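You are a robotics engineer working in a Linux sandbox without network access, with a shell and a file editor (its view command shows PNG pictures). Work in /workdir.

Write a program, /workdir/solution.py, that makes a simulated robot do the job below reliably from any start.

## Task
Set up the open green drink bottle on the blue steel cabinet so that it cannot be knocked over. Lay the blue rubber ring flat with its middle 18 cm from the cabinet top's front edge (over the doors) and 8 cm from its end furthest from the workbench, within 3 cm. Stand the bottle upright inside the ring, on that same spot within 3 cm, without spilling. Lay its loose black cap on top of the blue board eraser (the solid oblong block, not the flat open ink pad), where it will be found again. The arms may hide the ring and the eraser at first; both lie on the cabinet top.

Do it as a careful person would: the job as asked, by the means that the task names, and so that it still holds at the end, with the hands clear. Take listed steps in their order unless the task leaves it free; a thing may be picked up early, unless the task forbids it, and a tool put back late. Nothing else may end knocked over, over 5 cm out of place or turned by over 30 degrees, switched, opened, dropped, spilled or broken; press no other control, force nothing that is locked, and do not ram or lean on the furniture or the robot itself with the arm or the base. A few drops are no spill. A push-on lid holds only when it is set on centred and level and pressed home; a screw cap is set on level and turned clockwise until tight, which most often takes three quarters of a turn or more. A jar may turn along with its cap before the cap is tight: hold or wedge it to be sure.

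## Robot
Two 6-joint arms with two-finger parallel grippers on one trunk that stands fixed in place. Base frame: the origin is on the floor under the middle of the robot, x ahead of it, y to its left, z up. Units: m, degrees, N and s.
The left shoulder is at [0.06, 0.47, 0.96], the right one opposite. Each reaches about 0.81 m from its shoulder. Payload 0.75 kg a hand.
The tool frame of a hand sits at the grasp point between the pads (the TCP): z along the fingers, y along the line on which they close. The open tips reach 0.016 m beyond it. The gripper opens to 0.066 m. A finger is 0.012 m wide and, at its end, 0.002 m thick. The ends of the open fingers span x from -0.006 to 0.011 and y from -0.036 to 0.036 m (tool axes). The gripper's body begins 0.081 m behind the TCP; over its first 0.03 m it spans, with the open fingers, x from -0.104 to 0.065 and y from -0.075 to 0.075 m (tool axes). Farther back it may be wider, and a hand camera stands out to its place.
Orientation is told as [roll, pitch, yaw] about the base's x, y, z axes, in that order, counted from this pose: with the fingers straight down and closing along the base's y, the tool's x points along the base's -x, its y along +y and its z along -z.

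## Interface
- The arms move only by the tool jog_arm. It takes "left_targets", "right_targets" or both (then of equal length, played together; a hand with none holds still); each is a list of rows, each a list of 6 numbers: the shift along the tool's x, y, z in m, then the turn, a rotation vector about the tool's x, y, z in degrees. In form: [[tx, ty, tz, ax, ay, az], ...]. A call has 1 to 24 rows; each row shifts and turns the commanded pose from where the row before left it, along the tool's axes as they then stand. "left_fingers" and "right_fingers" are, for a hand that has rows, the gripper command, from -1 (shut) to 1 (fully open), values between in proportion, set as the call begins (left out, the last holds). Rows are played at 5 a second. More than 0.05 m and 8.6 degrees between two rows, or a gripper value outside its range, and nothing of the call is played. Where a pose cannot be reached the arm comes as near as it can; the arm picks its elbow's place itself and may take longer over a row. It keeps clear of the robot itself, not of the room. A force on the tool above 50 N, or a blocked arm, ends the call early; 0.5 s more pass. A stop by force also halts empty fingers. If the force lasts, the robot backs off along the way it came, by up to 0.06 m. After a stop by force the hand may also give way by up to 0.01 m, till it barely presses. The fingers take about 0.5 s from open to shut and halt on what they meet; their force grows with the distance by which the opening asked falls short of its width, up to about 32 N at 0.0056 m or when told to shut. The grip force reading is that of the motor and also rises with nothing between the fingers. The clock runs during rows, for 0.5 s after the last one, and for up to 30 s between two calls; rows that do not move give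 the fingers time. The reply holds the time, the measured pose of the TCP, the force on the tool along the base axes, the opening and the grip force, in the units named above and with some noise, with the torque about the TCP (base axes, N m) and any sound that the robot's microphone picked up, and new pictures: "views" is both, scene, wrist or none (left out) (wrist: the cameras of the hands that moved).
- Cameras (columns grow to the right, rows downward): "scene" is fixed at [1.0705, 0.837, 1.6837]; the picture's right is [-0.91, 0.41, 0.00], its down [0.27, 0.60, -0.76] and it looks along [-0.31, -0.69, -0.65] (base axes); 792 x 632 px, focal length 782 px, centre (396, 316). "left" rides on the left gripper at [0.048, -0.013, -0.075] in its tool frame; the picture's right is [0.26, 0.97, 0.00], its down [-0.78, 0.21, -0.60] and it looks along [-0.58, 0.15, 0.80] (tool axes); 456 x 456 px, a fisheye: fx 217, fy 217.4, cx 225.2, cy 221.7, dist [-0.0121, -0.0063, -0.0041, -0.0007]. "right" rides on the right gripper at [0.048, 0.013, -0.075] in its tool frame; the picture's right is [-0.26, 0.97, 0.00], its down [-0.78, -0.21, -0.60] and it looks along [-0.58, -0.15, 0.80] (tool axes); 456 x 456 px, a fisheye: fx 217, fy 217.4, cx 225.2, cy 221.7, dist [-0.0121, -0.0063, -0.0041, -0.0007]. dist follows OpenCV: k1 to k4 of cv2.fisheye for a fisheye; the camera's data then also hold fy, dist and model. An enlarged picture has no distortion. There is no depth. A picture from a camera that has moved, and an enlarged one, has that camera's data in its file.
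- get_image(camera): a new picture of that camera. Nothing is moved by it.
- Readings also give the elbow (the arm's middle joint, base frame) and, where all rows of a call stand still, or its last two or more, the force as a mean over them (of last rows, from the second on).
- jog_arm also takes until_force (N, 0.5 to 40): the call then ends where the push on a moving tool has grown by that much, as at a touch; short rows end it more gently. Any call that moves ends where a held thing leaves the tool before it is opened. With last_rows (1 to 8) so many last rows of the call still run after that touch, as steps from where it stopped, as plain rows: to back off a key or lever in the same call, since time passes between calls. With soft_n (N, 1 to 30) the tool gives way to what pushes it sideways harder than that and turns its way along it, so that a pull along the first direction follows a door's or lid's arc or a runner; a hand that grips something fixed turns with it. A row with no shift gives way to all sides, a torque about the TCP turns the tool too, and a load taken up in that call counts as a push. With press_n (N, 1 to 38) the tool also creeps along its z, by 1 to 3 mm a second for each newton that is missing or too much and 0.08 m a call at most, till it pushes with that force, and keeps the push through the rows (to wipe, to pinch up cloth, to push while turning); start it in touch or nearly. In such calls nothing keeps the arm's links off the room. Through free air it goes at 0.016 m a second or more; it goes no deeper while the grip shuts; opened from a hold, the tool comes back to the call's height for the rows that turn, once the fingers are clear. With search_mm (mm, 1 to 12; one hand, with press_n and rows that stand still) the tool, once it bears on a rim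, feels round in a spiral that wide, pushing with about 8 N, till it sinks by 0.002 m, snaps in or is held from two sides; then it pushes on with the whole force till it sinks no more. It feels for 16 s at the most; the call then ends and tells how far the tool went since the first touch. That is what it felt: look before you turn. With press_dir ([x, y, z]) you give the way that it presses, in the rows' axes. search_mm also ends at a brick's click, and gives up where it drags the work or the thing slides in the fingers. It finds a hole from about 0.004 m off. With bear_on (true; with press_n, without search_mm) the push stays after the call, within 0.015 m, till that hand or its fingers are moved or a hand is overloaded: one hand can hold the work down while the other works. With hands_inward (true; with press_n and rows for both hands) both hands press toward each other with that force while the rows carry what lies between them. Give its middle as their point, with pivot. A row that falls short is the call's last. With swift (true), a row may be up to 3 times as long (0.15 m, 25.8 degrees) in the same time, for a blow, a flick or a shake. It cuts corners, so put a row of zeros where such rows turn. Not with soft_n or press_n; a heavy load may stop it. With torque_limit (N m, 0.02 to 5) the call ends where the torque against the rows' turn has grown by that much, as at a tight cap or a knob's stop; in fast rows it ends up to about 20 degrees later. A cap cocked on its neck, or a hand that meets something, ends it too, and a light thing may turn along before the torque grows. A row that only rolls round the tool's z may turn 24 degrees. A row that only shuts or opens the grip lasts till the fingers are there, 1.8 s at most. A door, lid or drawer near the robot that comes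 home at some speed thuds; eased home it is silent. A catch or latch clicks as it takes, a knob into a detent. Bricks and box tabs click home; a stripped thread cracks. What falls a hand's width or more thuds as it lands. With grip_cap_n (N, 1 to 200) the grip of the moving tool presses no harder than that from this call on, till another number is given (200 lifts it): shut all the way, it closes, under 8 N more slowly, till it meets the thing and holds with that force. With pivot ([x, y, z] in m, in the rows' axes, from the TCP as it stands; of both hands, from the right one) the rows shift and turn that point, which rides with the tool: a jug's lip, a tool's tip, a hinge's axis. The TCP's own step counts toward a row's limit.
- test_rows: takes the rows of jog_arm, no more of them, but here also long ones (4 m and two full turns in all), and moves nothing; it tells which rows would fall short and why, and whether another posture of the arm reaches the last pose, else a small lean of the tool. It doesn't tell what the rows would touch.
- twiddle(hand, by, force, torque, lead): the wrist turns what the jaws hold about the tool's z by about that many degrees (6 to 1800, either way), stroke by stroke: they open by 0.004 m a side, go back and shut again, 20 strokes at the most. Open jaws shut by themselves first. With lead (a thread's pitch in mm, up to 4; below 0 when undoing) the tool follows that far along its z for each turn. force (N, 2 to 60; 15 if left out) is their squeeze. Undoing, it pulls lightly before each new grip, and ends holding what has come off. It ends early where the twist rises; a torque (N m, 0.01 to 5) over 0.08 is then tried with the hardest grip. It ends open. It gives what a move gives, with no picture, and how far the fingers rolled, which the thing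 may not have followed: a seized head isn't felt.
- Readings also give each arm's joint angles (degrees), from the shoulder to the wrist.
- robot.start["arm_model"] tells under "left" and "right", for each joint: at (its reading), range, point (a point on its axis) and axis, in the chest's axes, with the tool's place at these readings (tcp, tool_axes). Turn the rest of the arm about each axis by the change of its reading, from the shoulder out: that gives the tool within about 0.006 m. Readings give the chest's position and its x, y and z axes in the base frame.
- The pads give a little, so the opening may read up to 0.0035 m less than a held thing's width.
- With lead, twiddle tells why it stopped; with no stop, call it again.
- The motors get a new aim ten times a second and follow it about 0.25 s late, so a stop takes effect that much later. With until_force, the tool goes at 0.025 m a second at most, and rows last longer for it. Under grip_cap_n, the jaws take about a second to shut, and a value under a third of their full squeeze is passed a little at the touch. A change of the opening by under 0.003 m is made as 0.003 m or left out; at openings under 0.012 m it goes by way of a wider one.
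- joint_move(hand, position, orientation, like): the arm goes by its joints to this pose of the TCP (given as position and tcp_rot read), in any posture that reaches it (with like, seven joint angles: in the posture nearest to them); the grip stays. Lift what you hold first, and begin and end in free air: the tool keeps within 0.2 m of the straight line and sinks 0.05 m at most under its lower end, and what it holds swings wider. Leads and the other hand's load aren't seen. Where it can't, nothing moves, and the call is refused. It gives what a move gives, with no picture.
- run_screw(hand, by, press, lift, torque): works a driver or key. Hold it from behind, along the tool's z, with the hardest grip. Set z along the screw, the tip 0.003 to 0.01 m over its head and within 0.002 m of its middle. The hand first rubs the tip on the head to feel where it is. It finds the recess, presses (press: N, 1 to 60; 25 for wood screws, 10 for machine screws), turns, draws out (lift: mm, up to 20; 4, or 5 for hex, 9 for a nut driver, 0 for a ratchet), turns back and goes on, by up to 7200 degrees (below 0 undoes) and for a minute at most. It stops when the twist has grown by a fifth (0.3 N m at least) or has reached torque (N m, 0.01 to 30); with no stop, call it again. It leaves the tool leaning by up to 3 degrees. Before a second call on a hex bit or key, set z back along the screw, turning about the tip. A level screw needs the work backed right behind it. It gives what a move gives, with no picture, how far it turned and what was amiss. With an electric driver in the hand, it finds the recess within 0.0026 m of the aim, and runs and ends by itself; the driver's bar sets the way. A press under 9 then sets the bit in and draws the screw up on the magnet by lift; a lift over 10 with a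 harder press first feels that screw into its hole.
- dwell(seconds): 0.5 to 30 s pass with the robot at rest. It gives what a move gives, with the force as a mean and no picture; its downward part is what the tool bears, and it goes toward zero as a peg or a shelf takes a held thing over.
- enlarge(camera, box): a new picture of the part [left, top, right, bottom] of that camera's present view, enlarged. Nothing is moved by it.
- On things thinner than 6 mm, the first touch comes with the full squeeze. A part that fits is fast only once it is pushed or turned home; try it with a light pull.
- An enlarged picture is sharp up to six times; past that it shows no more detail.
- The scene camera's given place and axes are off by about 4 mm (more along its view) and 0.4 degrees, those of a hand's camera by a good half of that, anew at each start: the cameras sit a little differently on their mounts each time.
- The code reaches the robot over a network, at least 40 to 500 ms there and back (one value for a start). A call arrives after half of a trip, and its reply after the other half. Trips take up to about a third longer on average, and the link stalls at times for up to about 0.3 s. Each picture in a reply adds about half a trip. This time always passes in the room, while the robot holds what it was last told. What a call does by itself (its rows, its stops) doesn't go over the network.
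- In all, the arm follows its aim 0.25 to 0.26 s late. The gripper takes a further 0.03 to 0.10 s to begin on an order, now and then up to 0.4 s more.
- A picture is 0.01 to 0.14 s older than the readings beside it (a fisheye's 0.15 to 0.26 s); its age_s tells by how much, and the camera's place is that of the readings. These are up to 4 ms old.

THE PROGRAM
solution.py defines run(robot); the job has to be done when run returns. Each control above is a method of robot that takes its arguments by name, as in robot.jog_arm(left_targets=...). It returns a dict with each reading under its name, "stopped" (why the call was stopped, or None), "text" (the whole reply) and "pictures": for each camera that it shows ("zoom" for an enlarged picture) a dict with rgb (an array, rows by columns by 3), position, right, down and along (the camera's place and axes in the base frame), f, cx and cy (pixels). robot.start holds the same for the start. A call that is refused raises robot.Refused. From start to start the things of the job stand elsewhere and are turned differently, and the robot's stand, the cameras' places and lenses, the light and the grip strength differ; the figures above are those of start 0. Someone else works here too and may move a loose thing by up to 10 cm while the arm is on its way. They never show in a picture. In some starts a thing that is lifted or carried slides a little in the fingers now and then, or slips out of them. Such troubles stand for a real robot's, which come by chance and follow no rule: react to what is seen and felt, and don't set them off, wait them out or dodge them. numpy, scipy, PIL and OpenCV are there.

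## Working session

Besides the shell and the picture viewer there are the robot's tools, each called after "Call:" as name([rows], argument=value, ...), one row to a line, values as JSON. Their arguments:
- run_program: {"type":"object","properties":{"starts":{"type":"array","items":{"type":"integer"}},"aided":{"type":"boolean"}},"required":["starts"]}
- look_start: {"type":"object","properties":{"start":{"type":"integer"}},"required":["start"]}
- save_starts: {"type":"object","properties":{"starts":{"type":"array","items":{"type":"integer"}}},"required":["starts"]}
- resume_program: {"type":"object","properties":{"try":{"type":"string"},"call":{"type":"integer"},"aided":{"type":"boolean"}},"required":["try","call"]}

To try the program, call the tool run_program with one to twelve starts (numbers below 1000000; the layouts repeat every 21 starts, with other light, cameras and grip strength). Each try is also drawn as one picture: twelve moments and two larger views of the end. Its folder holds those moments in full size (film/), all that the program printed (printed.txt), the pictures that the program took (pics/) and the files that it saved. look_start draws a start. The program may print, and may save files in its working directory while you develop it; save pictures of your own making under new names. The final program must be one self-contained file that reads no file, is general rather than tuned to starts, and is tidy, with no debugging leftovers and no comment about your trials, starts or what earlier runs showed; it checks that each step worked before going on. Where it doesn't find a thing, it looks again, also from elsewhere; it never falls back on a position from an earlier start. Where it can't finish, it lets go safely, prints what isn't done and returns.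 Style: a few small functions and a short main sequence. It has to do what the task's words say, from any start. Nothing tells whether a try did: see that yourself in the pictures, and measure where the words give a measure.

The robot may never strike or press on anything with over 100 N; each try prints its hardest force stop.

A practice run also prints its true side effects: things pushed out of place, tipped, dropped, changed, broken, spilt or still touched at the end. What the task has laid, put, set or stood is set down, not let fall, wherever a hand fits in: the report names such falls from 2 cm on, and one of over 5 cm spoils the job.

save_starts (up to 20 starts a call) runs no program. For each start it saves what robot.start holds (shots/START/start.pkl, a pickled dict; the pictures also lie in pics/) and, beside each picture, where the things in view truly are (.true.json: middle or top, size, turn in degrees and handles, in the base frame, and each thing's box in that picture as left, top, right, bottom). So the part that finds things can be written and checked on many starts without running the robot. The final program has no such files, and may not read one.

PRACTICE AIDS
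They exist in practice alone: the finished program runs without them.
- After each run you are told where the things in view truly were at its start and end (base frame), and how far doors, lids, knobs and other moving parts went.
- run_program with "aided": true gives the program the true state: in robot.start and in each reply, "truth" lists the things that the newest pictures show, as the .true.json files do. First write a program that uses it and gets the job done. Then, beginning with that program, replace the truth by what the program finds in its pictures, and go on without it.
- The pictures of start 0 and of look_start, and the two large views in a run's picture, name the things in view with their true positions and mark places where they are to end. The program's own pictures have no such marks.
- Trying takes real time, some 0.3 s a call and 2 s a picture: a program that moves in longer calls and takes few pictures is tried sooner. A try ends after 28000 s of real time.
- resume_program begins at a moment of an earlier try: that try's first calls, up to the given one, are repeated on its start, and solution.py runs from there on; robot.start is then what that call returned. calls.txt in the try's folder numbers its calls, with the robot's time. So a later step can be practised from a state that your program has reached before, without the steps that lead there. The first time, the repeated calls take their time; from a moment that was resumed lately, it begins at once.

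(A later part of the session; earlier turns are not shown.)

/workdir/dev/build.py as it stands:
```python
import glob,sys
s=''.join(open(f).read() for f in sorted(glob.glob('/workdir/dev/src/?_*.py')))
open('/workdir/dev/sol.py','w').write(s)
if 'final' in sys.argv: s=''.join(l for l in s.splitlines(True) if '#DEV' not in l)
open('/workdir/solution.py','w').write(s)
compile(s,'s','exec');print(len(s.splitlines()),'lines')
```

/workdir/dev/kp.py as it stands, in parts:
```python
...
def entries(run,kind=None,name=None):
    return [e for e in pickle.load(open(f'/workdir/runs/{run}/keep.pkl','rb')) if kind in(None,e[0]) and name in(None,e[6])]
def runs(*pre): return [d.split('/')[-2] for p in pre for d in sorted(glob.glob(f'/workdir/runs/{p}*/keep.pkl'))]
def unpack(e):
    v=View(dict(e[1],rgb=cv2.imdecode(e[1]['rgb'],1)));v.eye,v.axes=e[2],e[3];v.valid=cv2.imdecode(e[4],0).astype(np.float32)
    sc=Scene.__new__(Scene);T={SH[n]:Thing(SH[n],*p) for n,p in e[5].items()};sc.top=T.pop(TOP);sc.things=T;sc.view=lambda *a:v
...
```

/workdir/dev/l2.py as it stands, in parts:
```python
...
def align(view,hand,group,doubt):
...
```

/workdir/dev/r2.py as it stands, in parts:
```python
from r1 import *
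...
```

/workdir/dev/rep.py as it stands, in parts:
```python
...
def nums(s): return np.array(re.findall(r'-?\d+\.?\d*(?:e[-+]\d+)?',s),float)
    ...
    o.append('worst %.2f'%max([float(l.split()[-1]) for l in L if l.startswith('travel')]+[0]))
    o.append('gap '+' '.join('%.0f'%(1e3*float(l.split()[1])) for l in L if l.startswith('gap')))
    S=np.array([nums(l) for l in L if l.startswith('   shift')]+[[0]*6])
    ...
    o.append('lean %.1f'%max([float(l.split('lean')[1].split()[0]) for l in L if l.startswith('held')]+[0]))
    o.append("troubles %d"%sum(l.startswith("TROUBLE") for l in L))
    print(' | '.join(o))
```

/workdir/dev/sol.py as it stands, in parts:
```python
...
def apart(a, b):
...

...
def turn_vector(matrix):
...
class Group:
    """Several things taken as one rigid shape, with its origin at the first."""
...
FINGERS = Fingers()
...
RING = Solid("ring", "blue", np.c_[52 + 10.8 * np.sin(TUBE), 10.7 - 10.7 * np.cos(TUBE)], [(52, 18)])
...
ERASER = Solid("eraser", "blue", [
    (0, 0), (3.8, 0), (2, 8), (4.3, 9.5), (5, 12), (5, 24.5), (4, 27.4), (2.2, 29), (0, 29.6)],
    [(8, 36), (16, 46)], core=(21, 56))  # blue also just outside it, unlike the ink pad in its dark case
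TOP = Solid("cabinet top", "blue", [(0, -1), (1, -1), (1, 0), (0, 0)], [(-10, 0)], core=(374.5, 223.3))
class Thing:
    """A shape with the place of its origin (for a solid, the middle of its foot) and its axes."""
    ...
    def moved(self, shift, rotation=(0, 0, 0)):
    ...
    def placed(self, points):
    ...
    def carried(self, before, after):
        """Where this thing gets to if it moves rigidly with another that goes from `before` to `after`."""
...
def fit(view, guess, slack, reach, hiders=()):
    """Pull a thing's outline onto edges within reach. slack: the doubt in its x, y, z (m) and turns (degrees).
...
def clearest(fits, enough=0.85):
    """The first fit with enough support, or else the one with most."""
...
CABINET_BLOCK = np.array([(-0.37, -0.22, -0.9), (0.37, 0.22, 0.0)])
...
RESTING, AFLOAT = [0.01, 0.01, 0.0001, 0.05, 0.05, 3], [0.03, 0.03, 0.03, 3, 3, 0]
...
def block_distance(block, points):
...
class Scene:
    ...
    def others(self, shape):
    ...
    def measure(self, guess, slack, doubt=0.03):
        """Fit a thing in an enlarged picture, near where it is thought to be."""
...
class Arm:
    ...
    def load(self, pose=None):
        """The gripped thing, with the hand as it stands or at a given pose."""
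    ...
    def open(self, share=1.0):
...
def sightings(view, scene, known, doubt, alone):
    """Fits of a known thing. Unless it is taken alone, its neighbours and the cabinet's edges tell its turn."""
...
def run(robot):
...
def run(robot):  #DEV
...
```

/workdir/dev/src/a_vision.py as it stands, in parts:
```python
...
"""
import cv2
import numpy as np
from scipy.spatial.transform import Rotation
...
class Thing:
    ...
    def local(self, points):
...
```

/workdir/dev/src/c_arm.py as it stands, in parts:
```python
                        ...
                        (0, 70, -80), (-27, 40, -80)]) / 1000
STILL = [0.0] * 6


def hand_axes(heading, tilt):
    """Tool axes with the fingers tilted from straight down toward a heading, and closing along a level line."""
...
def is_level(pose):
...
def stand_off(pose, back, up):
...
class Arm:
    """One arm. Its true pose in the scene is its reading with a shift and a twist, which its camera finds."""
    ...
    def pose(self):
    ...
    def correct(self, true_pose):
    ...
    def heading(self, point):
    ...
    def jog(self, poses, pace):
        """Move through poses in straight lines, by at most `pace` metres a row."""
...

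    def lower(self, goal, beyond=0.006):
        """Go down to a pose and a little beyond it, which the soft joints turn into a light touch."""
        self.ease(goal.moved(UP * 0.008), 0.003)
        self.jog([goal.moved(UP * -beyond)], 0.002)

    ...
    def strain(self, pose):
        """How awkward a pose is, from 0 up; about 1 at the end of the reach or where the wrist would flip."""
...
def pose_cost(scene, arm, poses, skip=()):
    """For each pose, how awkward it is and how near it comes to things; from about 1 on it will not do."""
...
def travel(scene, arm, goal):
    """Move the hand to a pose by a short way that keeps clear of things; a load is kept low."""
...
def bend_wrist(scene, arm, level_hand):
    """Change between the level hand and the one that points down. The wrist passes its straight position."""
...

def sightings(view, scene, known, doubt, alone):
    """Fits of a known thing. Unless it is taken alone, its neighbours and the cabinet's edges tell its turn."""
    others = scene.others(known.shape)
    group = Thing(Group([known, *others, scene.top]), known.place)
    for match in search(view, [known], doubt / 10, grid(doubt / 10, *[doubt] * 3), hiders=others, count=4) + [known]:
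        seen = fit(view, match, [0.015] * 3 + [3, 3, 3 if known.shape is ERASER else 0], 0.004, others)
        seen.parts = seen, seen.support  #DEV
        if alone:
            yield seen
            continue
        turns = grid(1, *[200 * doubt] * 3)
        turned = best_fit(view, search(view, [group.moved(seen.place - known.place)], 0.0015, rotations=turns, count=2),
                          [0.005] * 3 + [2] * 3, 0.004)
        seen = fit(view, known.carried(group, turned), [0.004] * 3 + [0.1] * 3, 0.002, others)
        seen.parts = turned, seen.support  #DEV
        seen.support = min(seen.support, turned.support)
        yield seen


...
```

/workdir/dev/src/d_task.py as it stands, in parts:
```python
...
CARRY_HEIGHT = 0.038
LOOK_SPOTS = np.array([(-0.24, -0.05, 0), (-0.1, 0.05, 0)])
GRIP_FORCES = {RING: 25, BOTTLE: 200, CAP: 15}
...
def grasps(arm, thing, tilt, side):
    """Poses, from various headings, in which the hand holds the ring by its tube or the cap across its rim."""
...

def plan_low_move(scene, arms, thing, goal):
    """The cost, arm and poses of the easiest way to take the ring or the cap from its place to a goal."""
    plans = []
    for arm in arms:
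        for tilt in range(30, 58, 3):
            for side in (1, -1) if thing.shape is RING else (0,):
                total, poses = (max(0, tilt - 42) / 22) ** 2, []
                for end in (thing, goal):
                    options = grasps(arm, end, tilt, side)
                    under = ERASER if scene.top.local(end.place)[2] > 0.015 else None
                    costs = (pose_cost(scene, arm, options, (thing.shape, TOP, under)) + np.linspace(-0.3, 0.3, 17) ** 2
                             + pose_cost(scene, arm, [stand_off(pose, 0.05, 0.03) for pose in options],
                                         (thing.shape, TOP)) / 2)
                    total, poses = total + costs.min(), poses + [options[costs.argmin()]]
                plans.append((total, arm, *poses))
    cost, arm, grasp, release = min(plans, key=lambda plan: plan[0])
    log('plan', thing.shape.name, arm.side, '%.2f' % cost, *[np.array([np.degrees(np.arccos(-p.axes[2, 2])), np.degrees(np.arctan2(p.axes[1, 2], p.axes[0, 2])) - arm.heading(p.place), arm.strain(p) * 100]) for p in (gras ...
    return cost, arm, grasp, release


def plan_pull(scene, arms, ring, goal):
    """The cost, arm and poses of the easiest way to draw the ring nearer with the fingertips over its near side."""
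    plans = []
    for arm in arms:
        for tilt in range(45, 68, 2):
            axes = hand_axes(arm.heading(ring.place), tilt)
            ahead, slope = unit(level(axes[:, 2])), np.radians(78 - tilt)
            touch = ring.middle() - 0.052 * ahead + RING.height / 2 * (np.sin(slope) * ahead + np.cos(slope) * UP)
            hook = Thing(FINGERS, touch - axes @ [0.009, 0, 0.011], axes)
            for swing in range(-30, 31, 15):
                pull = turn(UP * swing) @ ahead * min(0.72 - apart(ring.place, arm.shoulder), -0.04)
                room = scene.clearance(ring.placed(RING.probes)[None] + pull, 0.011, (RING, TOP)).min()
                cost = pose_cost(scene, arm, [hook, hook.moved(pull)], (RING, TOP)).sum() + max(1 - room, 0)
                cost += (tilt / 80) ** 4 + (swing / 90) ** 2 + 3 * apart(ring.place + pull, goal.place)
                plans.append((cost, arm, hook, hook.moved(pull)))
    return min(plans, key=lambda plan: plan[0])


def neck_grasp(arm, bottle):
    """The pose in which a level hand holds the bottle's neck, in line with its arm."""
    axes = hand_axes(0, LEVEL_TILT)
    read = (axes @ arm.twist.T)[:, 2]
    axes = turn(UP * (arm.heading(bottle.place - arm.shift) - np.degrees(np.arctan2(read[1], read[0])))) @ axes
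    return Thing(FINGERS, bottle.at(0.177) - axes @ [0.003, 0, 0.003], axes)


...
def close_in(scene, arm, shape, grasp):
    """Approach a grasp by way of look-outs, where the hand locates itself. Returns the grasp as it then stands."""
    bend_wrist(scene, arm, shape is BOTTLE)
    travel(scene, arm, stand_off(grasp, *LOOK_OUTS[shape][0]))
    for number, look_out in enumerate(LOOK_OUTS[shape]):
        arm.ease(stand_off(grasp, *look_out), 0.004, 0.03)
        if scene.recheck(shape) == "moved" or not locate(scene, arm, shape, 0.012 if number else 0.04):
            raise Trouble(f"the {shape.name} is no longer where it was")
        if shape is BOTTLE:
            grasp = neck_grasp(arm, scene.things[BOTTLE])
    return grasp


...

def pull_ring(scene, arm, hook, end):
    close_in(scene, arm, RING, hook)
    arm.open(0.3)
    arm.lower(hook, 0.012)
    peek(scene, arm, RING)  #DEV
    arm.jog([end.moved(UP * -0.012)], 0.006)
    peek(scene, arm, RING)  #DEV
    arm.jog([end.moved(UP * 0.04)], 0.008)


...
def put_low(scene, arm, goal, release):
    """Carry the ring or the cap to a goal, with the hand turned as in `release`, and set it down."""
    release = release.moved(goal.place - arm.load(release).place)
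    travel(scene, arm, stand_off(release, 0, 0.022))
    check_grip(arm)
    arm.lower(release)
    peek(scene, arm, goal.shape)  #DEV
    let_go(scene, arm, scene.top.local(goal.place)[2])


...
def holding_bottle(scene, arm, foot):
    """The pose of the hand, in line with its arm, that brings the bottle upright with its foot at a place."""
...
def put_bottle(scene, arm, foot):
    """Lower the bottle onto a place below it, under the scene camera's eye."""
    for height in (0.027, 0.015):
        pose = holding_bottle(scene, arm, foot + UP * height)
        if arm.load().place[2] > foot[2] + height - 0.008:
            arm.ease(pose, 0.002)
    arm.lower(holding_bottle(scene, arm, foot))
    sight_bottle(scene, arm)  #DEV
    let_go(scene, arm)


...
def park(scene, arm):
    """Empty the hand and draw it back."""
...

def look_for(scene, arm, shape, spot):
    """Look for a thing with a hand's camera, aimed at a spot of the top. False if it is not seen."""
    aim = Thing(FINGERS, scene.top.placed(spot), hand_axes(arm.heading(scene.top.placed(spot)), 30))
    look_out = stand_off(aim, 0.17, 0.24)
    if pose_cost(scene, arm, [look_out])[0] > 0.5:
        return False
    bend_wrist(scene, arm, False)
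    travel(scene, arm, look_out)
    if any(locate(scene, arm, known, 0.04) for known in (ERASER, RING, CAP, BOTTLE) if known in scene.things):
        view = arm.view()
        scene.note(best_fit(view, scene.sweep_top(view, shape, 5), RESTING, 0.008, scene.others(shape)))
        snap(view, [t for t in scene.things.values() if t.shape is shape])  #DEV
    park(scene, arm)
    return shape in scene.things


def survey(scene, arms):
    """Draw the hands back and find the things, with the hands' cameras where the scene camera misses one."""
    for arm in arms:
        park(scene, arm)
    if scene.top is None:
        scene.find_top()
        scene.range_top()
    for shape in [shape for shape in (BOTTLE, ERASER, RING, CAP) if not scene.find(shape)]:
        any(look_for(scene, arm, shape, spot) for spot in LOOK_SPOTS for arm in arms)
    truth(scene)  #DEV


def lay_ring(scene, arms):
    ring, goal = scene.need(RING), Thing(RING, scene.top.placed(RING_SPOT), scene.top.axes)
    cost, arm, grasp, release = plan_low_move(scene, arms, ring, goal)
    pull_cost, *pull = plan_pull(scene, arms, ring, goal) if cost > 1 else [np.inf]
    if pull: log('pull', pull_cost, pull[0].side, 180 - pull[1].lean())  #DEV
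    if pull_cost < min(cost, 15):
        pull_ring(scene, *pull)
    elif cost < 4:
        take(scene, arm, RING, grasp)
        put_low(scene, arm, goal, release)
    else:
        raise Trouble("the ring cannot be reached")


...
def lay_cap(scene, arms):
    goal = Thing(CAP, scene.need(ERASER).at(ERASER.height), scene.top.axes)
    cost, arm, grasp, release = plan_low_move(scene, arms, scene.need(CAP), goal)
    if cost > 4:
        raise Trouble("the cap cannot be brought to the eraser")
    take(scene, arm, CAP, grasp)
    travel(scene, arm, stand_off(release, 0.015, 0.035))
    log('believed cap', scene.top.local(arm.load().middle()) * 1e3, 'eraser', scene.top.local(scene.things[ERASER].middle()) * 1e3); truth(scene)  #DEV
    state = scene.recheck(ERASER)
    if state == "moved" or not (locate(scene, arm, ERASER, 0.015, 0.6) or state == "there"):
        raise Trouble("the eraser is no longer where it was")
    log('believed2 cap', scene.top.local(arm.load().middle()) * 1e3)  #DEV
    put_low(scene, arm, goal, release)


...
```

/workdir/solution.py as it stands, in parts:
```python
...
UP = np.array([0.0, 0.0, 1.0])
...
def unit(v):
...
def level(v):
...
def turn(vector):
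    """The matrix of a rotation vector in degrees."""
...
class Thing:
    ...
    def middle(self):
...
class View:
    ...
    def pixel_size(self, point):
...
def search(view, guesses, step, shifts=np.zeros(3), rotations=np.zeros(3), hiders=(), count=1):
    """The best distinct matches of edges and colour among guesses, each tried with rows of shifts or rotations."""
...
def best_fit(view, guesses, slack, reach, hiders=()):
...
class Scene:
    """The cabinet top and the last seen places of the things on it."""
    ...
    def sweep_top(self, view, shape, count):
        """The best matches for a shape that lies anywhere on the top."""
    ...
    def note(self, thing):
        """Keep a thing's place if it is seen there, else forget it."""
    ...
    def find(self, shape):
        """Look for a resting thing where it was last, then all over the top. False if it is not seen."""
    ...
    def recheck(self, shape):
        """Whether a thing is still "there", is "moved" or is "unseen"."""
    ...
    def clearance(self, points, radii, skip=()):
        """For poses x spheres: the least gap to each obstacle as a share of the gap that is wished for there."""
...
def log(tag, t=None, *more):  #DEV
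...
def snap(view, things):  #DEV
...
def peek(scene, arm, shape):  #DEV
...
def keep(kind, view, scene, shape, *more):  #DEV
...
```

```bash
cd /workdir/dev && cat > l3.py <<'EOF'
from l2 import *
def hand_of(v,side):
    s=1 if side=='left' else -1
    M=np.array([[.26*s,.97,0],[-.78,.21*s,-.6],[-.58,.15*s,.8]]).T;u,_,w=np.linalg.svd(M);M=u@w
    A=v.axes@M.T;return Thing(FINGERS,v.eye-A@[.048,-.013*s,-.075],A)
def recam(v,a,b):
    cam=Thing(None,v.eye,v.axes).carried(a,b);v.eye,v.axes=cam.place,cam.axes
def prep(run):
    o=[]
    for k,e in enumerate(entries(run,'locate')):
        v,sc,sh,(doubt,lev)=unpack(e)
        if lev or doubt==.012: continue
        if run[:3]<='012':
            w,s2,_,(p,a,af,d)=unpack(entries(run,'measure','eraser')[0]);sc.things[ERASER]=s2.measure(Thing(ERASER,p,a),RESTING)
        seen=clearest(sightings(v,sc,sc.things[sh],doubt,False),.72)
        if seen.support>.62 and not (run=='013_start78' and k<4):
            recam(v,seen,sc.things[sh]);e=list(e);e[2],e[3]=v.eye,v.axes;e[5]={t.shape.name:(t.place,t.axes) for t in [sc.top,*sc.things.values()]};o.append((run+'#%d'%k,e))
    return o
if __name__=='__main__':
    D=sum(Pool(2).map(prep,runs('011','012','013')),[]);pickle.dump(D,open('near.pkl','wb'));print(len(D))
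EOF
cat > l4.py <<'EOF'
from l3 import *
def staged(v,sc,known,hand,doubt): return clearest(sightings(v,sc,known,doubt,False),.72)
def finish(v,sc,known,group,turned):
    seen=fit(v,known.carried(group,turned),[.004]*3+[.1]*3,.002,sc.others(known.shape));seen.support=min(seen.support,turned.support);return seen
def sampled(v,sc,known,hand,doubt,first=0):
    group=Thing(Group([known,*sc.others(known.shape),sc.top]),known.place)
    if first: group.shape.colour='blue';group.shape.probes=sc.top.placed(TOP.probes)-known.place
    return clearest((finish(v,sc,known,group,t) for t in align(v,hand,group,doubt)),.72)
def sampled2(*a): return sampled(*a,1)
M=[globals()[n] for n in sys.argv[1:]]
def one(a):
    i,(name,e)=a;o=[]
    rng=np.random.default_rng(i)
    v,sc,sh,(doubt,lev)=unpack(e);true=hand_of(v,'right' if sh is RING else 'left');k=doubt/.04
    hand=true.moved(rng.normal(size=3)*.011*k,true.axes@(rng.normal(size=3)*[2.5,2.5,6])*k);recam(v,true,hand);known=sc.things[sh]
    for m in M:
        t0=time.time();seen=m(v,sc,known,hand,doubt);h=hand.carried(seen,known)
        o.append((apart(h.place,true.place)*1e3,np.linalg.norm(turn_vector(h.axes@true.axes.T)),seen.support*100,time.time()-t0))
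    return name+sh.name,np.array(o)
if __name__=='__main__':
    R=Pool(2).map(one,list(enumerate(pickle.load(open('near.pkl','rb'))*2)))
    A=np.array([r[1] for r in R]);bad=(A[:,:,0]>4)|(A[:,:,1]>2)
    for r,b in zip(R,bad):
        if b.any():print(r[0],*r[1])
    print(len(R),bad.sum(0),A.mean(0))
EOF
python3 l3.py; time python3 l4.py staged sampled sampled2
```

```text
68
011_start5#7eraser [13.3  4.4 41.5  3.7] [ 8.8  2.8 54.3  3. ] [27.6  1.8 41.   2.9]
011_start7#0ring [ 5.4  5.7 44.   5.1] [ 0.   0.  83.6  1. ] [ 0.1  0.  82.3  1.6]
012_start11#1ring [ 6.2  5.6 45.1  5.5] [ 6.5  5.3 46.7  3.9] [11.7  3.4 31.7  3.8]
012_start12#0ring [ 0.   0.  86.1  1.8] [ 0.1  0.  86.4  1. ] [ 8.6  8.6 47.3  3.7]
012_start12#7eraser [ 1.1  0.8 74.2  4.1] [ 1.6  1.4 68.2  3.2] [13.3  4.9 55.2  3.3]
012_start13#1ring [11.2  5.8 51.6  5. ] [ 2.3  1.7 84.4  1. ] [17.6  4.1 42.1  3.4]
012_start13#2ring [ 1.   0.7 84.7  0.8] [ 0.8  0.5 83.2  0.9] [ 8.   3.8 45.6  3.6]
012_start13#9cap [ 0.3  0.1 74.2  2.2] [ 0.5  0.2 73.   2.4] [ 7.3  6.4 37.9  3.9]
012_start13#11eraser [ 0.1  0.3 85.6  2.3] [ 0.6  1.  75.2  0.9] [ 3.2  3.4 49.1  3.3]
012_start16#0ring [ 0.3  0.1 76.5  1.2] [ 0.1  0.1 77.   1.7] [ 4.   2.4 50.2  3.9]
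012_start17#6cap [ 0.3  0.2 84.   0.8] [ 0.5  0.2 84.8  1. ] [53.6  2.4 24.1  3.7]
012_start19#7eraser [ 0.   0.  77.7  1. ] [ 0.1  0.2 76.   0.9] [ 2.5  2.4 62.3  3.4]
013_start13#2ring [ 0.5  0.2 85.8  4.7] [ 0.2  0.1 86.1  0.9] [22.4 13.5 33.4  3.6]
013_start13#4ring [ 0.1  0.  86.1  0.8] [ 0.7  0.3 80.8  1. ] [12.   2.4 45.3  3.8]
013_start13#6ring [ 0.1  0.1 85.3  0.8] [ 0.2  0.2 85.   1. ] [20.5  2.7 33.4  3.9]
013_start15#1ring [ 3.1  2.3 76.6  1.2] [ 0.6  0.6 78.8  1.7] [ 0.8  0.7 74.5  1.7]
013_start15#6cap [ 0.2  0.1 80.1  1.2] [ 1.6  0.9 79.8  1. ] [ 7.9  5.7 42.5  3.8]
013_start15#8eraser [ 0.4  0.2 77.1  1. ] [ 0.1  0.1 84.1  1.5] [21.7  2.1 36.7  3.3]
013_start16#7eraser [ 0.1  0.  80.   0.9] [ 0.1  0.1 78.9  0.9] [ 9.2  4.5 61.1  3.4]
013_start17#7eraser [ 2.8  2.4 91.7  0.7] [ 2.8  2.4 92.2  1.5] [ 2.9  2.4 93.   2.1]
013_start58#7eraser [ 3.4  2.9 73.3  1. ] [ 0.2  0.2 72.4  0.9] [ 0.6  0.6 69.2  3.4]
013_start78#9cap [ 0.3  0.2 76.4  1.2] [ 2.4  0.9 84.6  0.9] [10.7  7.8 58.4  3.7]
013_start78#11eraser [17.3  1.8 57.6  4.2] [17.9  2.1 52.3  3.4] [ 0.3  0.3 51.7  3.2]
011_start4#0ring [ 0.   0.  82.7  1.2] [ 0.   0.  83.1  1. ] [21.4  8.  35.5  4.1]
011_start4#7eraser [ 3.4  3.1 55.6  4.4] [ 0.2  0.  77.1  1. ] [ 0.2  0.1 76.5  0.9]
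011_start5#7eraser [ 7.5  1.8 69.2  4. ] [ 0.5  0.2 77.9  0.8] [18.6  5.9 50.1  3.1]
011_start8#0ring [ 0.   0.  82.5  1.1] [ 0.1  0.  79.2  0.9] [31.   5.7 36.3  3.7]
012_start10#6cap [ 2.   2.1 36.5  5.2] [ 0.1  0.  91.4  3.2] [ 0.1  0.  91.1  1. ]
012_start12#0ring [ 0.1  0.1 85.7  0.9] [ 0.   0.  85.8  1. ] [ 5.3  3.4 47.2  3.8]
012_start13#9cap [ 0.5  0.2 72.2  1.2] [ 0.5  0.2 70.7  3.7] [ 4.   4.  39.   3.6]
012_start13#11eraser [ 0.1  0.4 81.2  2.5] [ 5.5  0.3 71.3  3.3] [ 6.7  0.6 60.8  3.3]
012_start17#8cap [ 8.3  7.6 39.7  5.3] [10.5  9.2 42.2  3.8] [ 0.1  0.1 90.3  1.1]
012_start19#5cap [ 0.1  0.  87.2  0.8] [ 0.1  0.  86.6  1.1] [12.6  8.8 38.   3.7]
012_start19#7eraser [ 0.1  0.2 78.7  1. ] [ 0.   0.1 77.7  0.9] [ 2.3  2.  61.5  3.2]
013_start1#5cap [13.6  4.9 49.9  5.2] [ 0.1  0.  87.9  1. ] [ 0.1  0.  86.8  2.3]
013_start13#2ring [59.7  5.9 48.8  5. ] [ 0.1  0.  85.9  1. ] [27.2  4.5 48.9  3.6]
013_start13#6ring [ 0.3  0.2 86.5  0.8] [ 0.9  0.6 87.4  0.9] [ 6.3  5.1 48.3  3.5]
013_start16#0ring [41.9 15.6 45.4  5.4] [ 0.1  0.1 86.9  1. ] [ 0.1  0.  86.3  1. ]
013_start17#0ring [ 0.1  0.1 75.3  1.2] [ 0.2  0.1 75.3  1. ] [27.8  2.4 37.3  3.8]
013_start17#5cap [ 0.2  0.1 86.4  0.8] [25.2 10.3 48.3  3.7] [ 0.4  0.2 86.8  0.9]
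013_start17#7eraser [ 2.9  2.4 92.6  0.7] [ 2.8  2.4 92.7  0.8] [ 0.1  0.1 79.   2.5]
013_start58#7eraser [ 3.   2.6 78.5  0.9] [ 0.1  0.1 74.6  0.9] [ 2.5  2.2 70.4  3.1]
013_start78#11eraser [ 1.3  0.7 61.6  3.9] [ 6.5  1.1 65.5  3.3] [ 0.3  0.5 54.5  3.2]
136 [17  9 31] [[ 1.9  0.7 80.2  1.5]
 [ 1.   0.5 82.   1.3]
 [ 3.6  1.3 74.6  1.9]]
real	5m30.420s
user	9m57.887s
sys	0m24.572s
```

```bash
cd /workdir/dev && python3 - <<'EOF'
p='src/c_arm.py';s=open(p).read()
old=s[s.index('def sightings('):]
new='''def pose_errors(hand, point, doubt, count):
    """Rows of shifts and rotations at a point that stem from likely errors of a hand's pose; its roll errs most."""
    rotations = RANDOM.normal(size=(count, 3)) * [60, 60, 140] * doubt @ hand.axes.T
    shifts = RANDOM.normal(size=(count, 3)) * 0.3 * doubt
    return shifts + np.cross(np.radians(rotations), point - hand.place), rotations


def sightings(view, hand, thing, doubt):
    """Fits of a thing in a hand's picture, found by trying out errors of the hand's pose from coarse to fine."""
    pixel = view.pixel_size(thing.middle())
    for match in search(view, [thing], 225 * doubt * pixel, *pose_errors(hand, thing.place, doubt, 25000), count=8):
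        for finer in (doubt / 2.5, doubt / 6):
            match, = search(view, [match], 250 * finer * pixel, *pose_errors(hand, thing.place, finer, 4000))
        yield fit(view, match, [0.015] * 3 + [2] * 3, 5 * pixel)


def locate(scene, arm, known, doubt, needed):
    """Correct the hand's pose by sighting a known thing and its surroundings. False if they do not fit."""
    view, hand, others = arm.view(), arm.pose(), scene.others(known.shape)
    keep('locate', view, scene, known.shape, doubt, is_level(hand), hand.place, hand.axes)  #DEV
    around = [] if is_level(hand) else [thing for thing in (*others, scene.top) if thing is not known]
    group = Thing(Group([known, *around]), known.place)
    found = clearest(sightings(view, hand, group, doubt), needed + 0.2)
    seen = fit(view, known.carried(group, found), [0.004] * 3 + [0.1] * 3, 0.002, others)
    located = min(seen.support, found.support) > needed
    log('locate', arm.side, known.shape.name[:6], 'moved', (seen.middle() - known.middle()) * 1e3, turn_vector(seen.axes @ known.axes.T), 'sup %.2f %.2f' % (found.support, seen.support)); snap(view, [found, seen])  #DEV
    if located:
        # A round thing by itself does not show a turn about its axis.
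        spin = 0 if around else turn_vector(seen.axes @ known.axes.T)[2]
        arm.correct(hand.carried(seen.moved(0, seen.axes[:, 2] * -spin), known))
        log('   shift', arm.shift * 1e3, 'twist', turn_vector(arm.twist))  #DEV
    return located
'''
s=s.replace(old,new).replace("STILL = [0.0] * 6\n","STILL = [0.0] * 6\nRANDOM = np.random.default_rng(0)\n");open(p,'w').write(s)
p='src/d_task.py';s=open(p).read()
s=s.replace('''        if scene.recheck(shape) == "moved" or not locate(scene, arm, shape, 0.012 if number else 0.04):
''','''        doubt, needed = (0.012, 0.47) if number else (0.04, 0.55)
        if scene.recheck(shape) == "moved" or not locate(scene, arm, scene.things[shape], doubt, needed):
''')
s=s.replace("locate(scene, arm, ERASER, 0.015, 0.6)","locate(scene, arm, scene.things[ERASER], 0.015, 0.6)")
old=s[s.index('def look_for('):s.index('def survey(')]
new='''def look_for(scene, arm, shape):
    """Look for a thing with a hand's camera from above the top's near part. False if it is not seen."""
    spot = scene.top.placed(LOOK_SPOTS[arm.side])
    bend_wrist(scene, arm, False)
    travel(scene, arm, stand_off(Thing(FINGERS, spot, hand_axes(arm.heading(spot), 40)), 0.2, 0.245))
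    if locate(scene, arm, scene.top, 0.04, 0.65):
        view = arm.view()
        scene.note(best_fit(view, scene.sweep_top(view, shape, 5), RESTING, 0.008, scene.others(shape)), 0.65)
        snap(view, [t for t in scene.things.values() if t.shape is shape])  #DEV
    park(scene, arm)
    return shape in scene.things


'''
s=s.replace(old,new).replace("any(look_for(scene, arm, shape, spot) for spot in LOOK_SPOTS for arm in arms)","any(look_for(scene, arm, shape) for arm in arms)")
s=s.replace("LOOK_SPOTS = np.array([(-0.24, -0.05, 0), (-0.1, 0.05, 0)])",'LOOK_SPOTS = {"right": np.array([-0.24, -0.05, 0.0]), "left": np.array([-0.12, 0.05, 0.0])}  # on the cabinet top')
old=s[s.index('def plan_pull('):s.index('def neck_grasp(')]
new='''def hook(arm, ring, tilt):
    """The pose in which the undersides of the fingertips lie just behind the crest of the ring's near side."""
    axes = hand_axes(arm.heading(ring.place), tilt)
    ahead, slope = unit(level(axes[:, 2])), np.radians(78 - tilt)
    touch = ring.middle() - 0.052 * ahead + RING.height / 2 * (np.sin(slope) * ahead + np.cos(slope) * UP)
    return Thing(FINGERS, touch - axes @ [0.009, 0, 0.009], axes)


def plan_pull(scene, arms, ring, goal):
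    """The cost, arm and poses of the easiest way to draw the ring nearer. Steep fingers hook it best."""
    plans = []
    for arm in arms:
        length = max(apart(ring.place, arm.shoulder) - 0.74, 0.04)
        for swing in range(-30, 31, 10):
            end = ring.moved(turn(UP * swing) @ unit(level(arm.shoulder - ring.place)) * length)
            room = scene.clearance(end.placed(RING.probes)[None], 0.011, (RING, TOP)).min()
            cost = max(1 - room, 0) + (swing / 40) ** 2 + 5 * apart(end.place, goal.place)
            for tilt in range(45, 68, 2):
                poses = [hook(arm, ring, tilt), hook(arm, end, 45)]
                plans.append((cost + pose_cost(scene, arm, poses, (RING, TOP)).sum() + (tilt - 45) / 12, arm, *poses))
    return min(plans, key=lambda plan: plan[0])


'''
s=s.replace(old,new)
s=s.replace("def pull_ring(scene, arm, hook, end):\n    close_in(scene, arm, RING, hook)","def pull_ring(scene, arm, start, end):\n    close_in(scene, arm, RING, start)").replace("arm.lower(hook, 0.012)","arm.lower(start, 0.012)")
open(p,'w').write(s)
EOF
cat > test_pull.txt <<'EOF'
def _run(robot):
    scene, arms = Scene(robot), [Arm(robot, "right"), Arm(robot, "left")]
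    survey(scene, arms); arm = arms[0]
    for name, share, side, roll, press in (('shut', 0.0, 0, 0, .012), ('20mm', .3, 0, 0, .012), ('pad', 1, 1, 0, .012), ('pad-roll', 1, 1, 8, .012), ('shut hard', 0, 0, 0, .024)):
        try:
            scene.find(RING); ring = scene.things[RING]; a = hook(arm, ring, 64)
            if side:
                f = Thing(None, a.placed(np.array([.009, 0, .009])))
                a = a.moved(a.axes[:, 1] * .033).carried(f, f.moved(0, unit(level(a.axes[:, 2])) * -roll))
            close_in(scene, arm, RING, a)
            arm.open(share); arm.lower(a, press); peek(scene, arm, RING)
            arm.jog([stand_off(a, .02, -press)], .004); arm.jog([stand_off(a, .02, .04)], .008); arm.open(); arm.jog([stand_off(a, .06, .07)], .01)
            scene.find(RING); print(name, 'd %.3f' % apart(ring.place, arm.shoulder), 'moved %.1f' % (1e3 * apart(scene.things[RING].place, ring.place)), end=' | ')
        except Trouble as t: print(t); survey(scene, arms)
EOF
python3 build.py; cat test_pull.txt >> ../solution.py
```

```text
1114 lines
```

Call:
run_program(starts=[12,33,22], aided=true)

```text
start 12: the program ran to its end; ended at 181 s after 129 calls; force stops 0; side effects: none; picture: runs/015_start12/film.png
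truly, at the start (base frame, m): ball ring middle [0.677, -0.033, 0.914], turned -135.0 degrees; steel cabinet top top [0.784, 0.232, 0.903], turned -132.0 degrees; drink bottle middle [0.429, 0.099, 0.997], turned 143.0 degrees; lid middle [0.509, 0.196, 0.911], turned 138.0 degrees; board eraser middle [0.721, 0.135, 0.918], turned -16.0 degrees
truly, at the end (base frame, m): ball ring middle [0.612, -0.085, 0.914], turned -137.0 degrees; steel cabinet top top [0.784, 0.232, 0.903], turned -132.0 degrees; drink bottle middle [0.429, 0.099, 0.997], turned 143.0 degrees; lid middle [0.509, 0.196, 0.911], turned 138.0 degrees; board eraser middle [0.721, 0.135, 0.918], turned -16.0 degrees
shut d 0.764 moved 11.0 | 20mm d 0.753 moved 10.4 | pad d 0.742 moved 19.8 | pad-roll d 0.723 moved 19.2 | shut hard d 0.704 moved 23.3 |

start 33: the program ran to its end; ended at 187 s after 138 calls; force stops 0; side effects: inflating ring tipped; inflating ring on the floor; inflating ring was dropped, not set down; inflating ring does not stay where it was left; ball ring was let fall 55 cm into its place; picture: runs/015_start33/film.png
truly, at the start (base frame, m): ball ring middle [0.677, -0.033, 0.914], turned -135.0 degrees; steel cabinet top top [0.784, 0.232, 0.903], turned -132.0 degrees; drink bottle middle [0.429, 0.099, 0.997], turned 143.0 degrees; lid middle [0.509, 0.196, 0.911], turned 138.0 degrees; board eraser middle [0.721, 0.135, 0.918], turned -16.0 degrees
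truly, at the end (base frame, m): ball ring middle [0.562, -0.221, 0.013], turned -23.0 degrees; steel cabinet top top [0.784, 0.232, 0.903], turned -132.0 degrees; drink bottle middle [0.429, 0.099, 0.997], turned 143.0 degrees; lid middle [0.509, 0.196, 0.911], turned 138.0 degrees; board eraser middle [0.721, 0.135, 0.918], turned -16.0 degrees
shut d 0.753 moved 15.3 | 20mm d 0.738 moved 17.4 | pad d 0.721 moved 20.3 | pad-roll d 0.701 moved 20.3 | Traceback (most recent call last):
  File "solution.py", line 1112, in run
    try: _run(robot)  #DEV
         ~~~~^^^^^^^
  File "solution.py", line 1127, in _run
    scene.find(RING); print(name, 'd %.3f' % apart(ring.place, arm.shoulder), 'moved %.1f' % (1e3 * apart(scene.things[RING].place, ring.place)), end=' | ')
                                                                                                          ~~~~~~~~~~~~^^^^^^
KeyError: <<run_path>.Solid object at 0x7f7e1a015550>

start 22: the program ran to its end; ended at 211 s after 138 calls; force stops 0; side effects: none; picture: runs/015_start22/film.png
truly, at the start (base frame, m): ball ring middle [0.652, -0.019, 0.905], turned 142.0 degrees; steel cabinet top top [0.768, 0.271, 0.894], turned -128.0 degrees; drink bottle middle [0.428, 0.119, 0.988], turned 119.0 degrees; lid middle [0.495, 0.218, 0.902], turned 142.0 degrees; board eraser middle [0.691, 0.183, 0.909], turned -45.0 degrees
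truly, at the end (base frame, m): ball ring middle [0.605, -0.069, 0.905], turned 129.0 degrees; steel cabinet top top [0.768, 0.271, 0.894], turned -128.0 degrees; drink bottle middle [0.428, 0.119, 0.988], turned 119.0 degrees; lid middle [0.495, 0.218, 0.902], turned 142.0 degrees; board eraser middle [0.691, 0.183, 0.909], turned -45.0 degrees
shut d 0.749 moved 16.5 | 20mm d 0.733 moved 17.7 | pad d 0.715 moved 21.3 | pad-roll d 0.695 moved 14.0 | shut hard d 0.682 moved 0.0 |
```

```bash
cd /workdir/dev && python3 - <<'EOF'
p='src/d_task.py';s=open(p).read()
old=s[s.index('def hook('):s.index('def neck_grasp(')]
new='''def hook(arm, ring, tilt, side):
    """The pose in which the underside of one fingertip lies just behind the crest of the ring's near side."""
    axes = hand_axes(arm.heading(ring.place), tilt)
    ahead, slope = unit(level(axes[:, 2])), np.radians(78 - tilt)
    touch = ring.middle() - 0.052 * ahead + RING.height / 2 * (np.sin(slope) * ahead + np.cos(slope) * UP)
    return Thing(FINGERS, touch - axes @ [0.009, 0.033 * side, 0.009], axes)


def plan_pull(scene, arms, ring, goal):
    """The cost, arm and poses of the easiest way to draw the ring nearer. Steep fingers hook it best."""
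    plans = []
    for arm, swing in product(arms, range(-30, 31, 10)):
        length = np.clip(apart(ring.place, arm.shoulder) - 0.75, 0.03, 0.07)
        end = ring.moved(turn(UP * swing) @ unit(level(arm.shoulder - ring.place)) * length)
        tube = end.placed(RING.probes)
        room = scene.clearance(tube[None], 0.011, (RING, TOP)).min()
        overhang = block_distance(CABINET_BLOCK, level(scene.top.local(tube))).max()
        cost = max(1 - room, 0) + 200 * overhang + (swing / 40) ** 2 + 5 * apart(end.place, goal.place)
        for tilt, side in product(range(45, 68, 2), (1, -1)):
            poses = [hook(arm, ring, tilt, side), hook(arm, end, max(tilt - 12, 45), side)]
            plans.append((cost + pose_cost(scene, arm, poses, (RING, TOP)).sum() + (tilt - 45) / 16, arm, *poses))
    return min(plans, key=lambda plan: plan[0])


'''
s=s.replace(old,new)
old=s[s.index('def plan_low_move('):s.index('def hook(')]
new='''def easiest_grasp(scene, arm, thing, tilt, side):
    """The cost and pose of the easiest of a thing's grasps, with room to come and go."""
    options, skip = grasps(arm, thing, tilt, side), [thing.shape, TOP]
    under = [ERASER] if scene.top.local(thing.place)[2] > 0.015 else []
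    costs = pose_cost(scene, arm, options, skip + under) + np.linspace(-0.3, 0.3, len(options)) ** 2
    costs += pose_cost(scene, arm, [stand_off(pose, 0.05, 0.03) for pose in options], skip) / 2
    return costs.min(), options[costs.argmin()]


def plan_low_move(scene, arms, thing, goal):
    """The cost, arm and poses of the easiest way to take the ring or the cap from its place to a goal."""
    plans = []
    for arm, tilt, side in product(arms, range(30, 58, 3), (1, -1) if thing.shape is RING else (0,)):
        costs, poses = zip(*(easiest_grasp(scene, arm, end, tilt, side) for end in (thing, goal)))
        plans.append((sum(costs) + (max(0, tilt - 42) / 22) ** 2, arm, *poses))
    cost, arm, grasp, release = min(plans, key=lambda plan: plan[0]); log('plan', thing.shape.name, arm.side, '%.2f' % cost, *[np.array([np.degrees(np.arccos(-p.axes[2, 2])), np.degrees(np.arctan2(p.axes[1, 2], p.axes[0, 2])) - arm.heading(p.place), arm.strain(p) * 100]) for p in (grasp, release)])  #DEV
    return min(plans, key=lambda plan: plan[0])


'''
s=s.replace(old,new).replace("    arm.open(0.3)\n","")
s=s.replace("if pull_cost < min(cost, 15):","if pull_cost < min(cost + 0.7, 15):")
s=s.replace("    arm.lower(release)\n","    arm.lower(release, 0.005)\n").replace("    arm.lower(holding_bottle(scene, arm, foot))","    arm.lower(holding_bottle(scene, arm, foot), 0.007)")
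open(p,'w').write(s)
p='src/a_vision.py';s=open(p).read()
s=s.replace("import cv2\n","from itertools import product\n\nimport cv2\n");open(p,'w').write(s)
p='src/c_arm.py';s=open(p).read()
s=s.replace("beyond=0.006","beyond");open(p,'w').write(s)
EOF
python3 build.py; python3 r2.py | cut -c1-130 | head -34
python3 - <<'EOF'
s=open('/workdir/dev/rep.py').read()
s=s.replace("""    o.append("troubles""","""    T=[nums(re.sub(r' t\\d+','',l)) for l in L if l.startswith('   truth')];T=[t.reshape(4,3) for t in T if len(t)==12]
    if T: o.append('err r%.0f b%.0f c%.0f e%.0f'%(*[np.linalg.norm(T[-1][i,:2]-[-290,40]) for i in(0,1)],np.linalg.norm(T[-1][2]-T[-1][3]-[0,0,23]),np.linalg.norm(T[-1][3]-T[0][3])))
    o.append('slid %.0f'%min([nums(l.split('expected')[1])[2] for l in L if l.startswith('held')]+[0]))
    o.append("tr""").replace("""    o.append('gap '""","""    0 and o.append('gap '""")
open('/workdir/dev/rep.py','w').write(s)
EOF
```

```text
1115 lines
12 [-178.9 -134.4] d0.844 l cost 112.46 strain 105.46 tilt 57 0.6s | pull r 6.95 strain 4.76 tilt 67 by [-63.4  15.5   0.1]
13 [-118.2  -83.1] d0.826 r cost 43.92 strain 42.95 tilt 57 0.6s | pull r 2.15 strain 0.15 tilt 65 by [-64.   13.1  -0.1]
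33 [-210.4 -137.2] d0.824 r cost 40.34 strain 39.02 tilt 57 0.6s | pull r 2.15 strain 0.10 tilt 65 by [-63.2  16.3  -0.1]
12 [-215.8 -154. ] d0.823 r cost 38.74 strain 37.46 tilt 57 0.6s | pull r 2.22 strain 0.08 tilt 65 by [-59.3  28.5  -0.1]
13 [-132.1 -124.8] d0.822 r cost 34.78 strain 33.94 tilt 57 0.6s | pull r 2.15 strain 0.16 tilt 63 by [-63.2  16.5  -0.2]
33 [-212.9 -131.1] d0.820 r cost 32.19 strain 31.06 tilt 57 0.6s | pull r 2.01 strain 0.12 tilt 63 by [-63.3  15.9  -0.2]
34 [-140.2 -126.3] d0.815 r cost 22.11 strain 21.48 tilt 57 0.6s | pull r 1.95 strain 0.09 tilt 61 by [-58.   15.4  -0.4]
22 [-233.5 -127.6] d0.812 l cost 20.52 strain 17.00 tilt 57 0.6s | pull r 1.99 strain 0.12 tilt 63 by [-62.7  18.3  -0.2]
33 [-223.3 -141.2] d0.813 r cost 20.25 strain 19.27 tilt 57 0.6s | pull r 1.88 strain 0.06 tilt 61 by [-55.9  15.   -0.4]
34 [-148.3 -137.5] d0.810 r cost 15.97 strain 15.38 tilt 57 0.6s | pull r 1.88 strain 0.09 tilt 59 by [-53.1  15.   -0.6]
34 [-144.6 -115.8] d0.808 r cost 13.80 strain 13.21 tilt 57 0.6s | pull r 1.76 strain 0.05 tilt 59 by [-51.4  13.1  -0.6]
22 [-231.5 -119.4] d0.804 l cost 12.59 strain 9.21 tilt 57 0.6s | pull r 1.94 strain 0.11 tilt 63 by [-62.9  17.6  -0.2]
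13 [-157.6 -142.7] d0.802 r cost 9.17 strain 8.59 tilt 57 0.6s | pull r 1.73 strain 0.05 tilt 57 by [-45.7  13.4  -0.7]
17 [-194.8  -85.4] d0.800 r cost 8.20 strain 7.71 tilt 57 0.6s | pull r 1.41 strain 0.15 tilt 55 by [-46.1   7.   -0.7]
22 [-220.7 -110.6] d0.796 l cost 7.52 strain 4.50 tilt 57 0.6s | pull r 2.16 strain 0.12 tilt 67 by [-63.1  16.8   0.1]
19 [-240.8 -143.6] d0.797 r cost 7.40 strain 5.82 tilt 57 0.6s | pull r 1.54 strain 0.07 tilt 55 by [-40.4  14.4  -0.7]
40 [-241.  -133.4] d0.793 r cost 5.39 strain 4.28 tilt 57 0.6s | pull r 1.43 strain 0.13 tilt 53 by [-38.   13.1  -0.6]
40 [-229.5  -92.3] d0.792 r cost 4.10 strain 3.62 tilt 57 0.6s | pull r 1.20 strain 0.09 tilt 53 by [-37.3  10.6  -0.6]
6 [-206.6 -137.7] d0.790 r cost 3.78 strain 3.24 tilt 57 0.6s | pull r 1.43 strain 0.07 tilt 53 by [-35.7  10.8  -0.6]
6 [-197.1 -103.3] d0.790 r cost 3.71 strain 3.23 tilt 57 0.6s | pull r 1.29 strain 0.07 tilt 53 by [-36.1   9.2  -0.6]
1 [-203.   -77.3] d0.764 l cost 2.99 strain 0.50 tilt 51 0.5s | pull r 2.52 strain 0.63 tilt 67 by [-63.8  14.    0.1]
1 [-229.8  -85. ] d0.770 l cost 2.84 strain 0.13 tilt 57 0.6s
9 [-231.6 -118.7] d0.789 r cost 2.73 strain 2.18 tilt 57 0.6s | pull r 1.22 strain 0.10 tilt 51 by [-34.7  11.3  -0.5]
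40 [-224.6  -49. ] d0.786 r cost 2.35 strain 1.86 tilt 57 0.6s | pull r 0.90 strain 0.09 tilt 51 by [-32.8   7.4  -0.5]
16 [-213.8 -112.1] d0.774 l cost 2.28 strain 0.33 tilt 57 0.6s | pull r 1.29 strain 0.05 tilt 53 by [-38.7   7.6  -0.6]
1 [-245.1  -56. ] d0.740 l cost 2.25 strain 0.01 tilt 51 0.6s
19 [-250.8 -127.5] d0.782 r cost 1.97 strain 1.17 tilt 57 0.6s | pull r 1.19 strain 0.03 tilt 51 by [-28.1   9.6  -0.5]
40 [-242.4 -104.4] d0.783 r cost 1.76 strain 1.28 tilt 57 0.6s | pull r 1.09 strain 0.04 tilt 51 by [-29.3   9.   -0.5]
40 [-252.8 -127.9] d0.780 r cost 1.73 strain 0.92 tilt 57 0.6s | pull r 1.15 strain 0.11 tilt 49 by [-27.2   9.3  -0.4]
14 [-209.7  -63.4] d0.782 r cost 1.61 strain 1.12 tilt 57 0.6s | pull r 0.95 strain 0.03 tilt 51 by [-28.6   6.5  -0.5]
6 [-209.9 -112.3] d0.780 r cost 1.48 strain 0.94 tilt 57 0.6s | pull r 1.14 strain 0.12 tilt 49 by [-27.8   7.5  -0.4]
33 [-264.7 -148.7] d0.775 r cost 1.25 strain 0.32 tilt 57 0.6s | pull r 1.29 strain 0.11 tilt 47 by [-26.5  12.8  -0.2]
16 [-227.  -117.6] d0.781 r cost 1.19 strain 0.64 tilt 57 0.6s | pull r 1.07 strain 0.05 tilt 49 by [-28.5   5.9  -0.4]
5 [-220.8 -138. ] d0.770 r cost 0.82 strain 0.11 tilt 57 0.6s
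```

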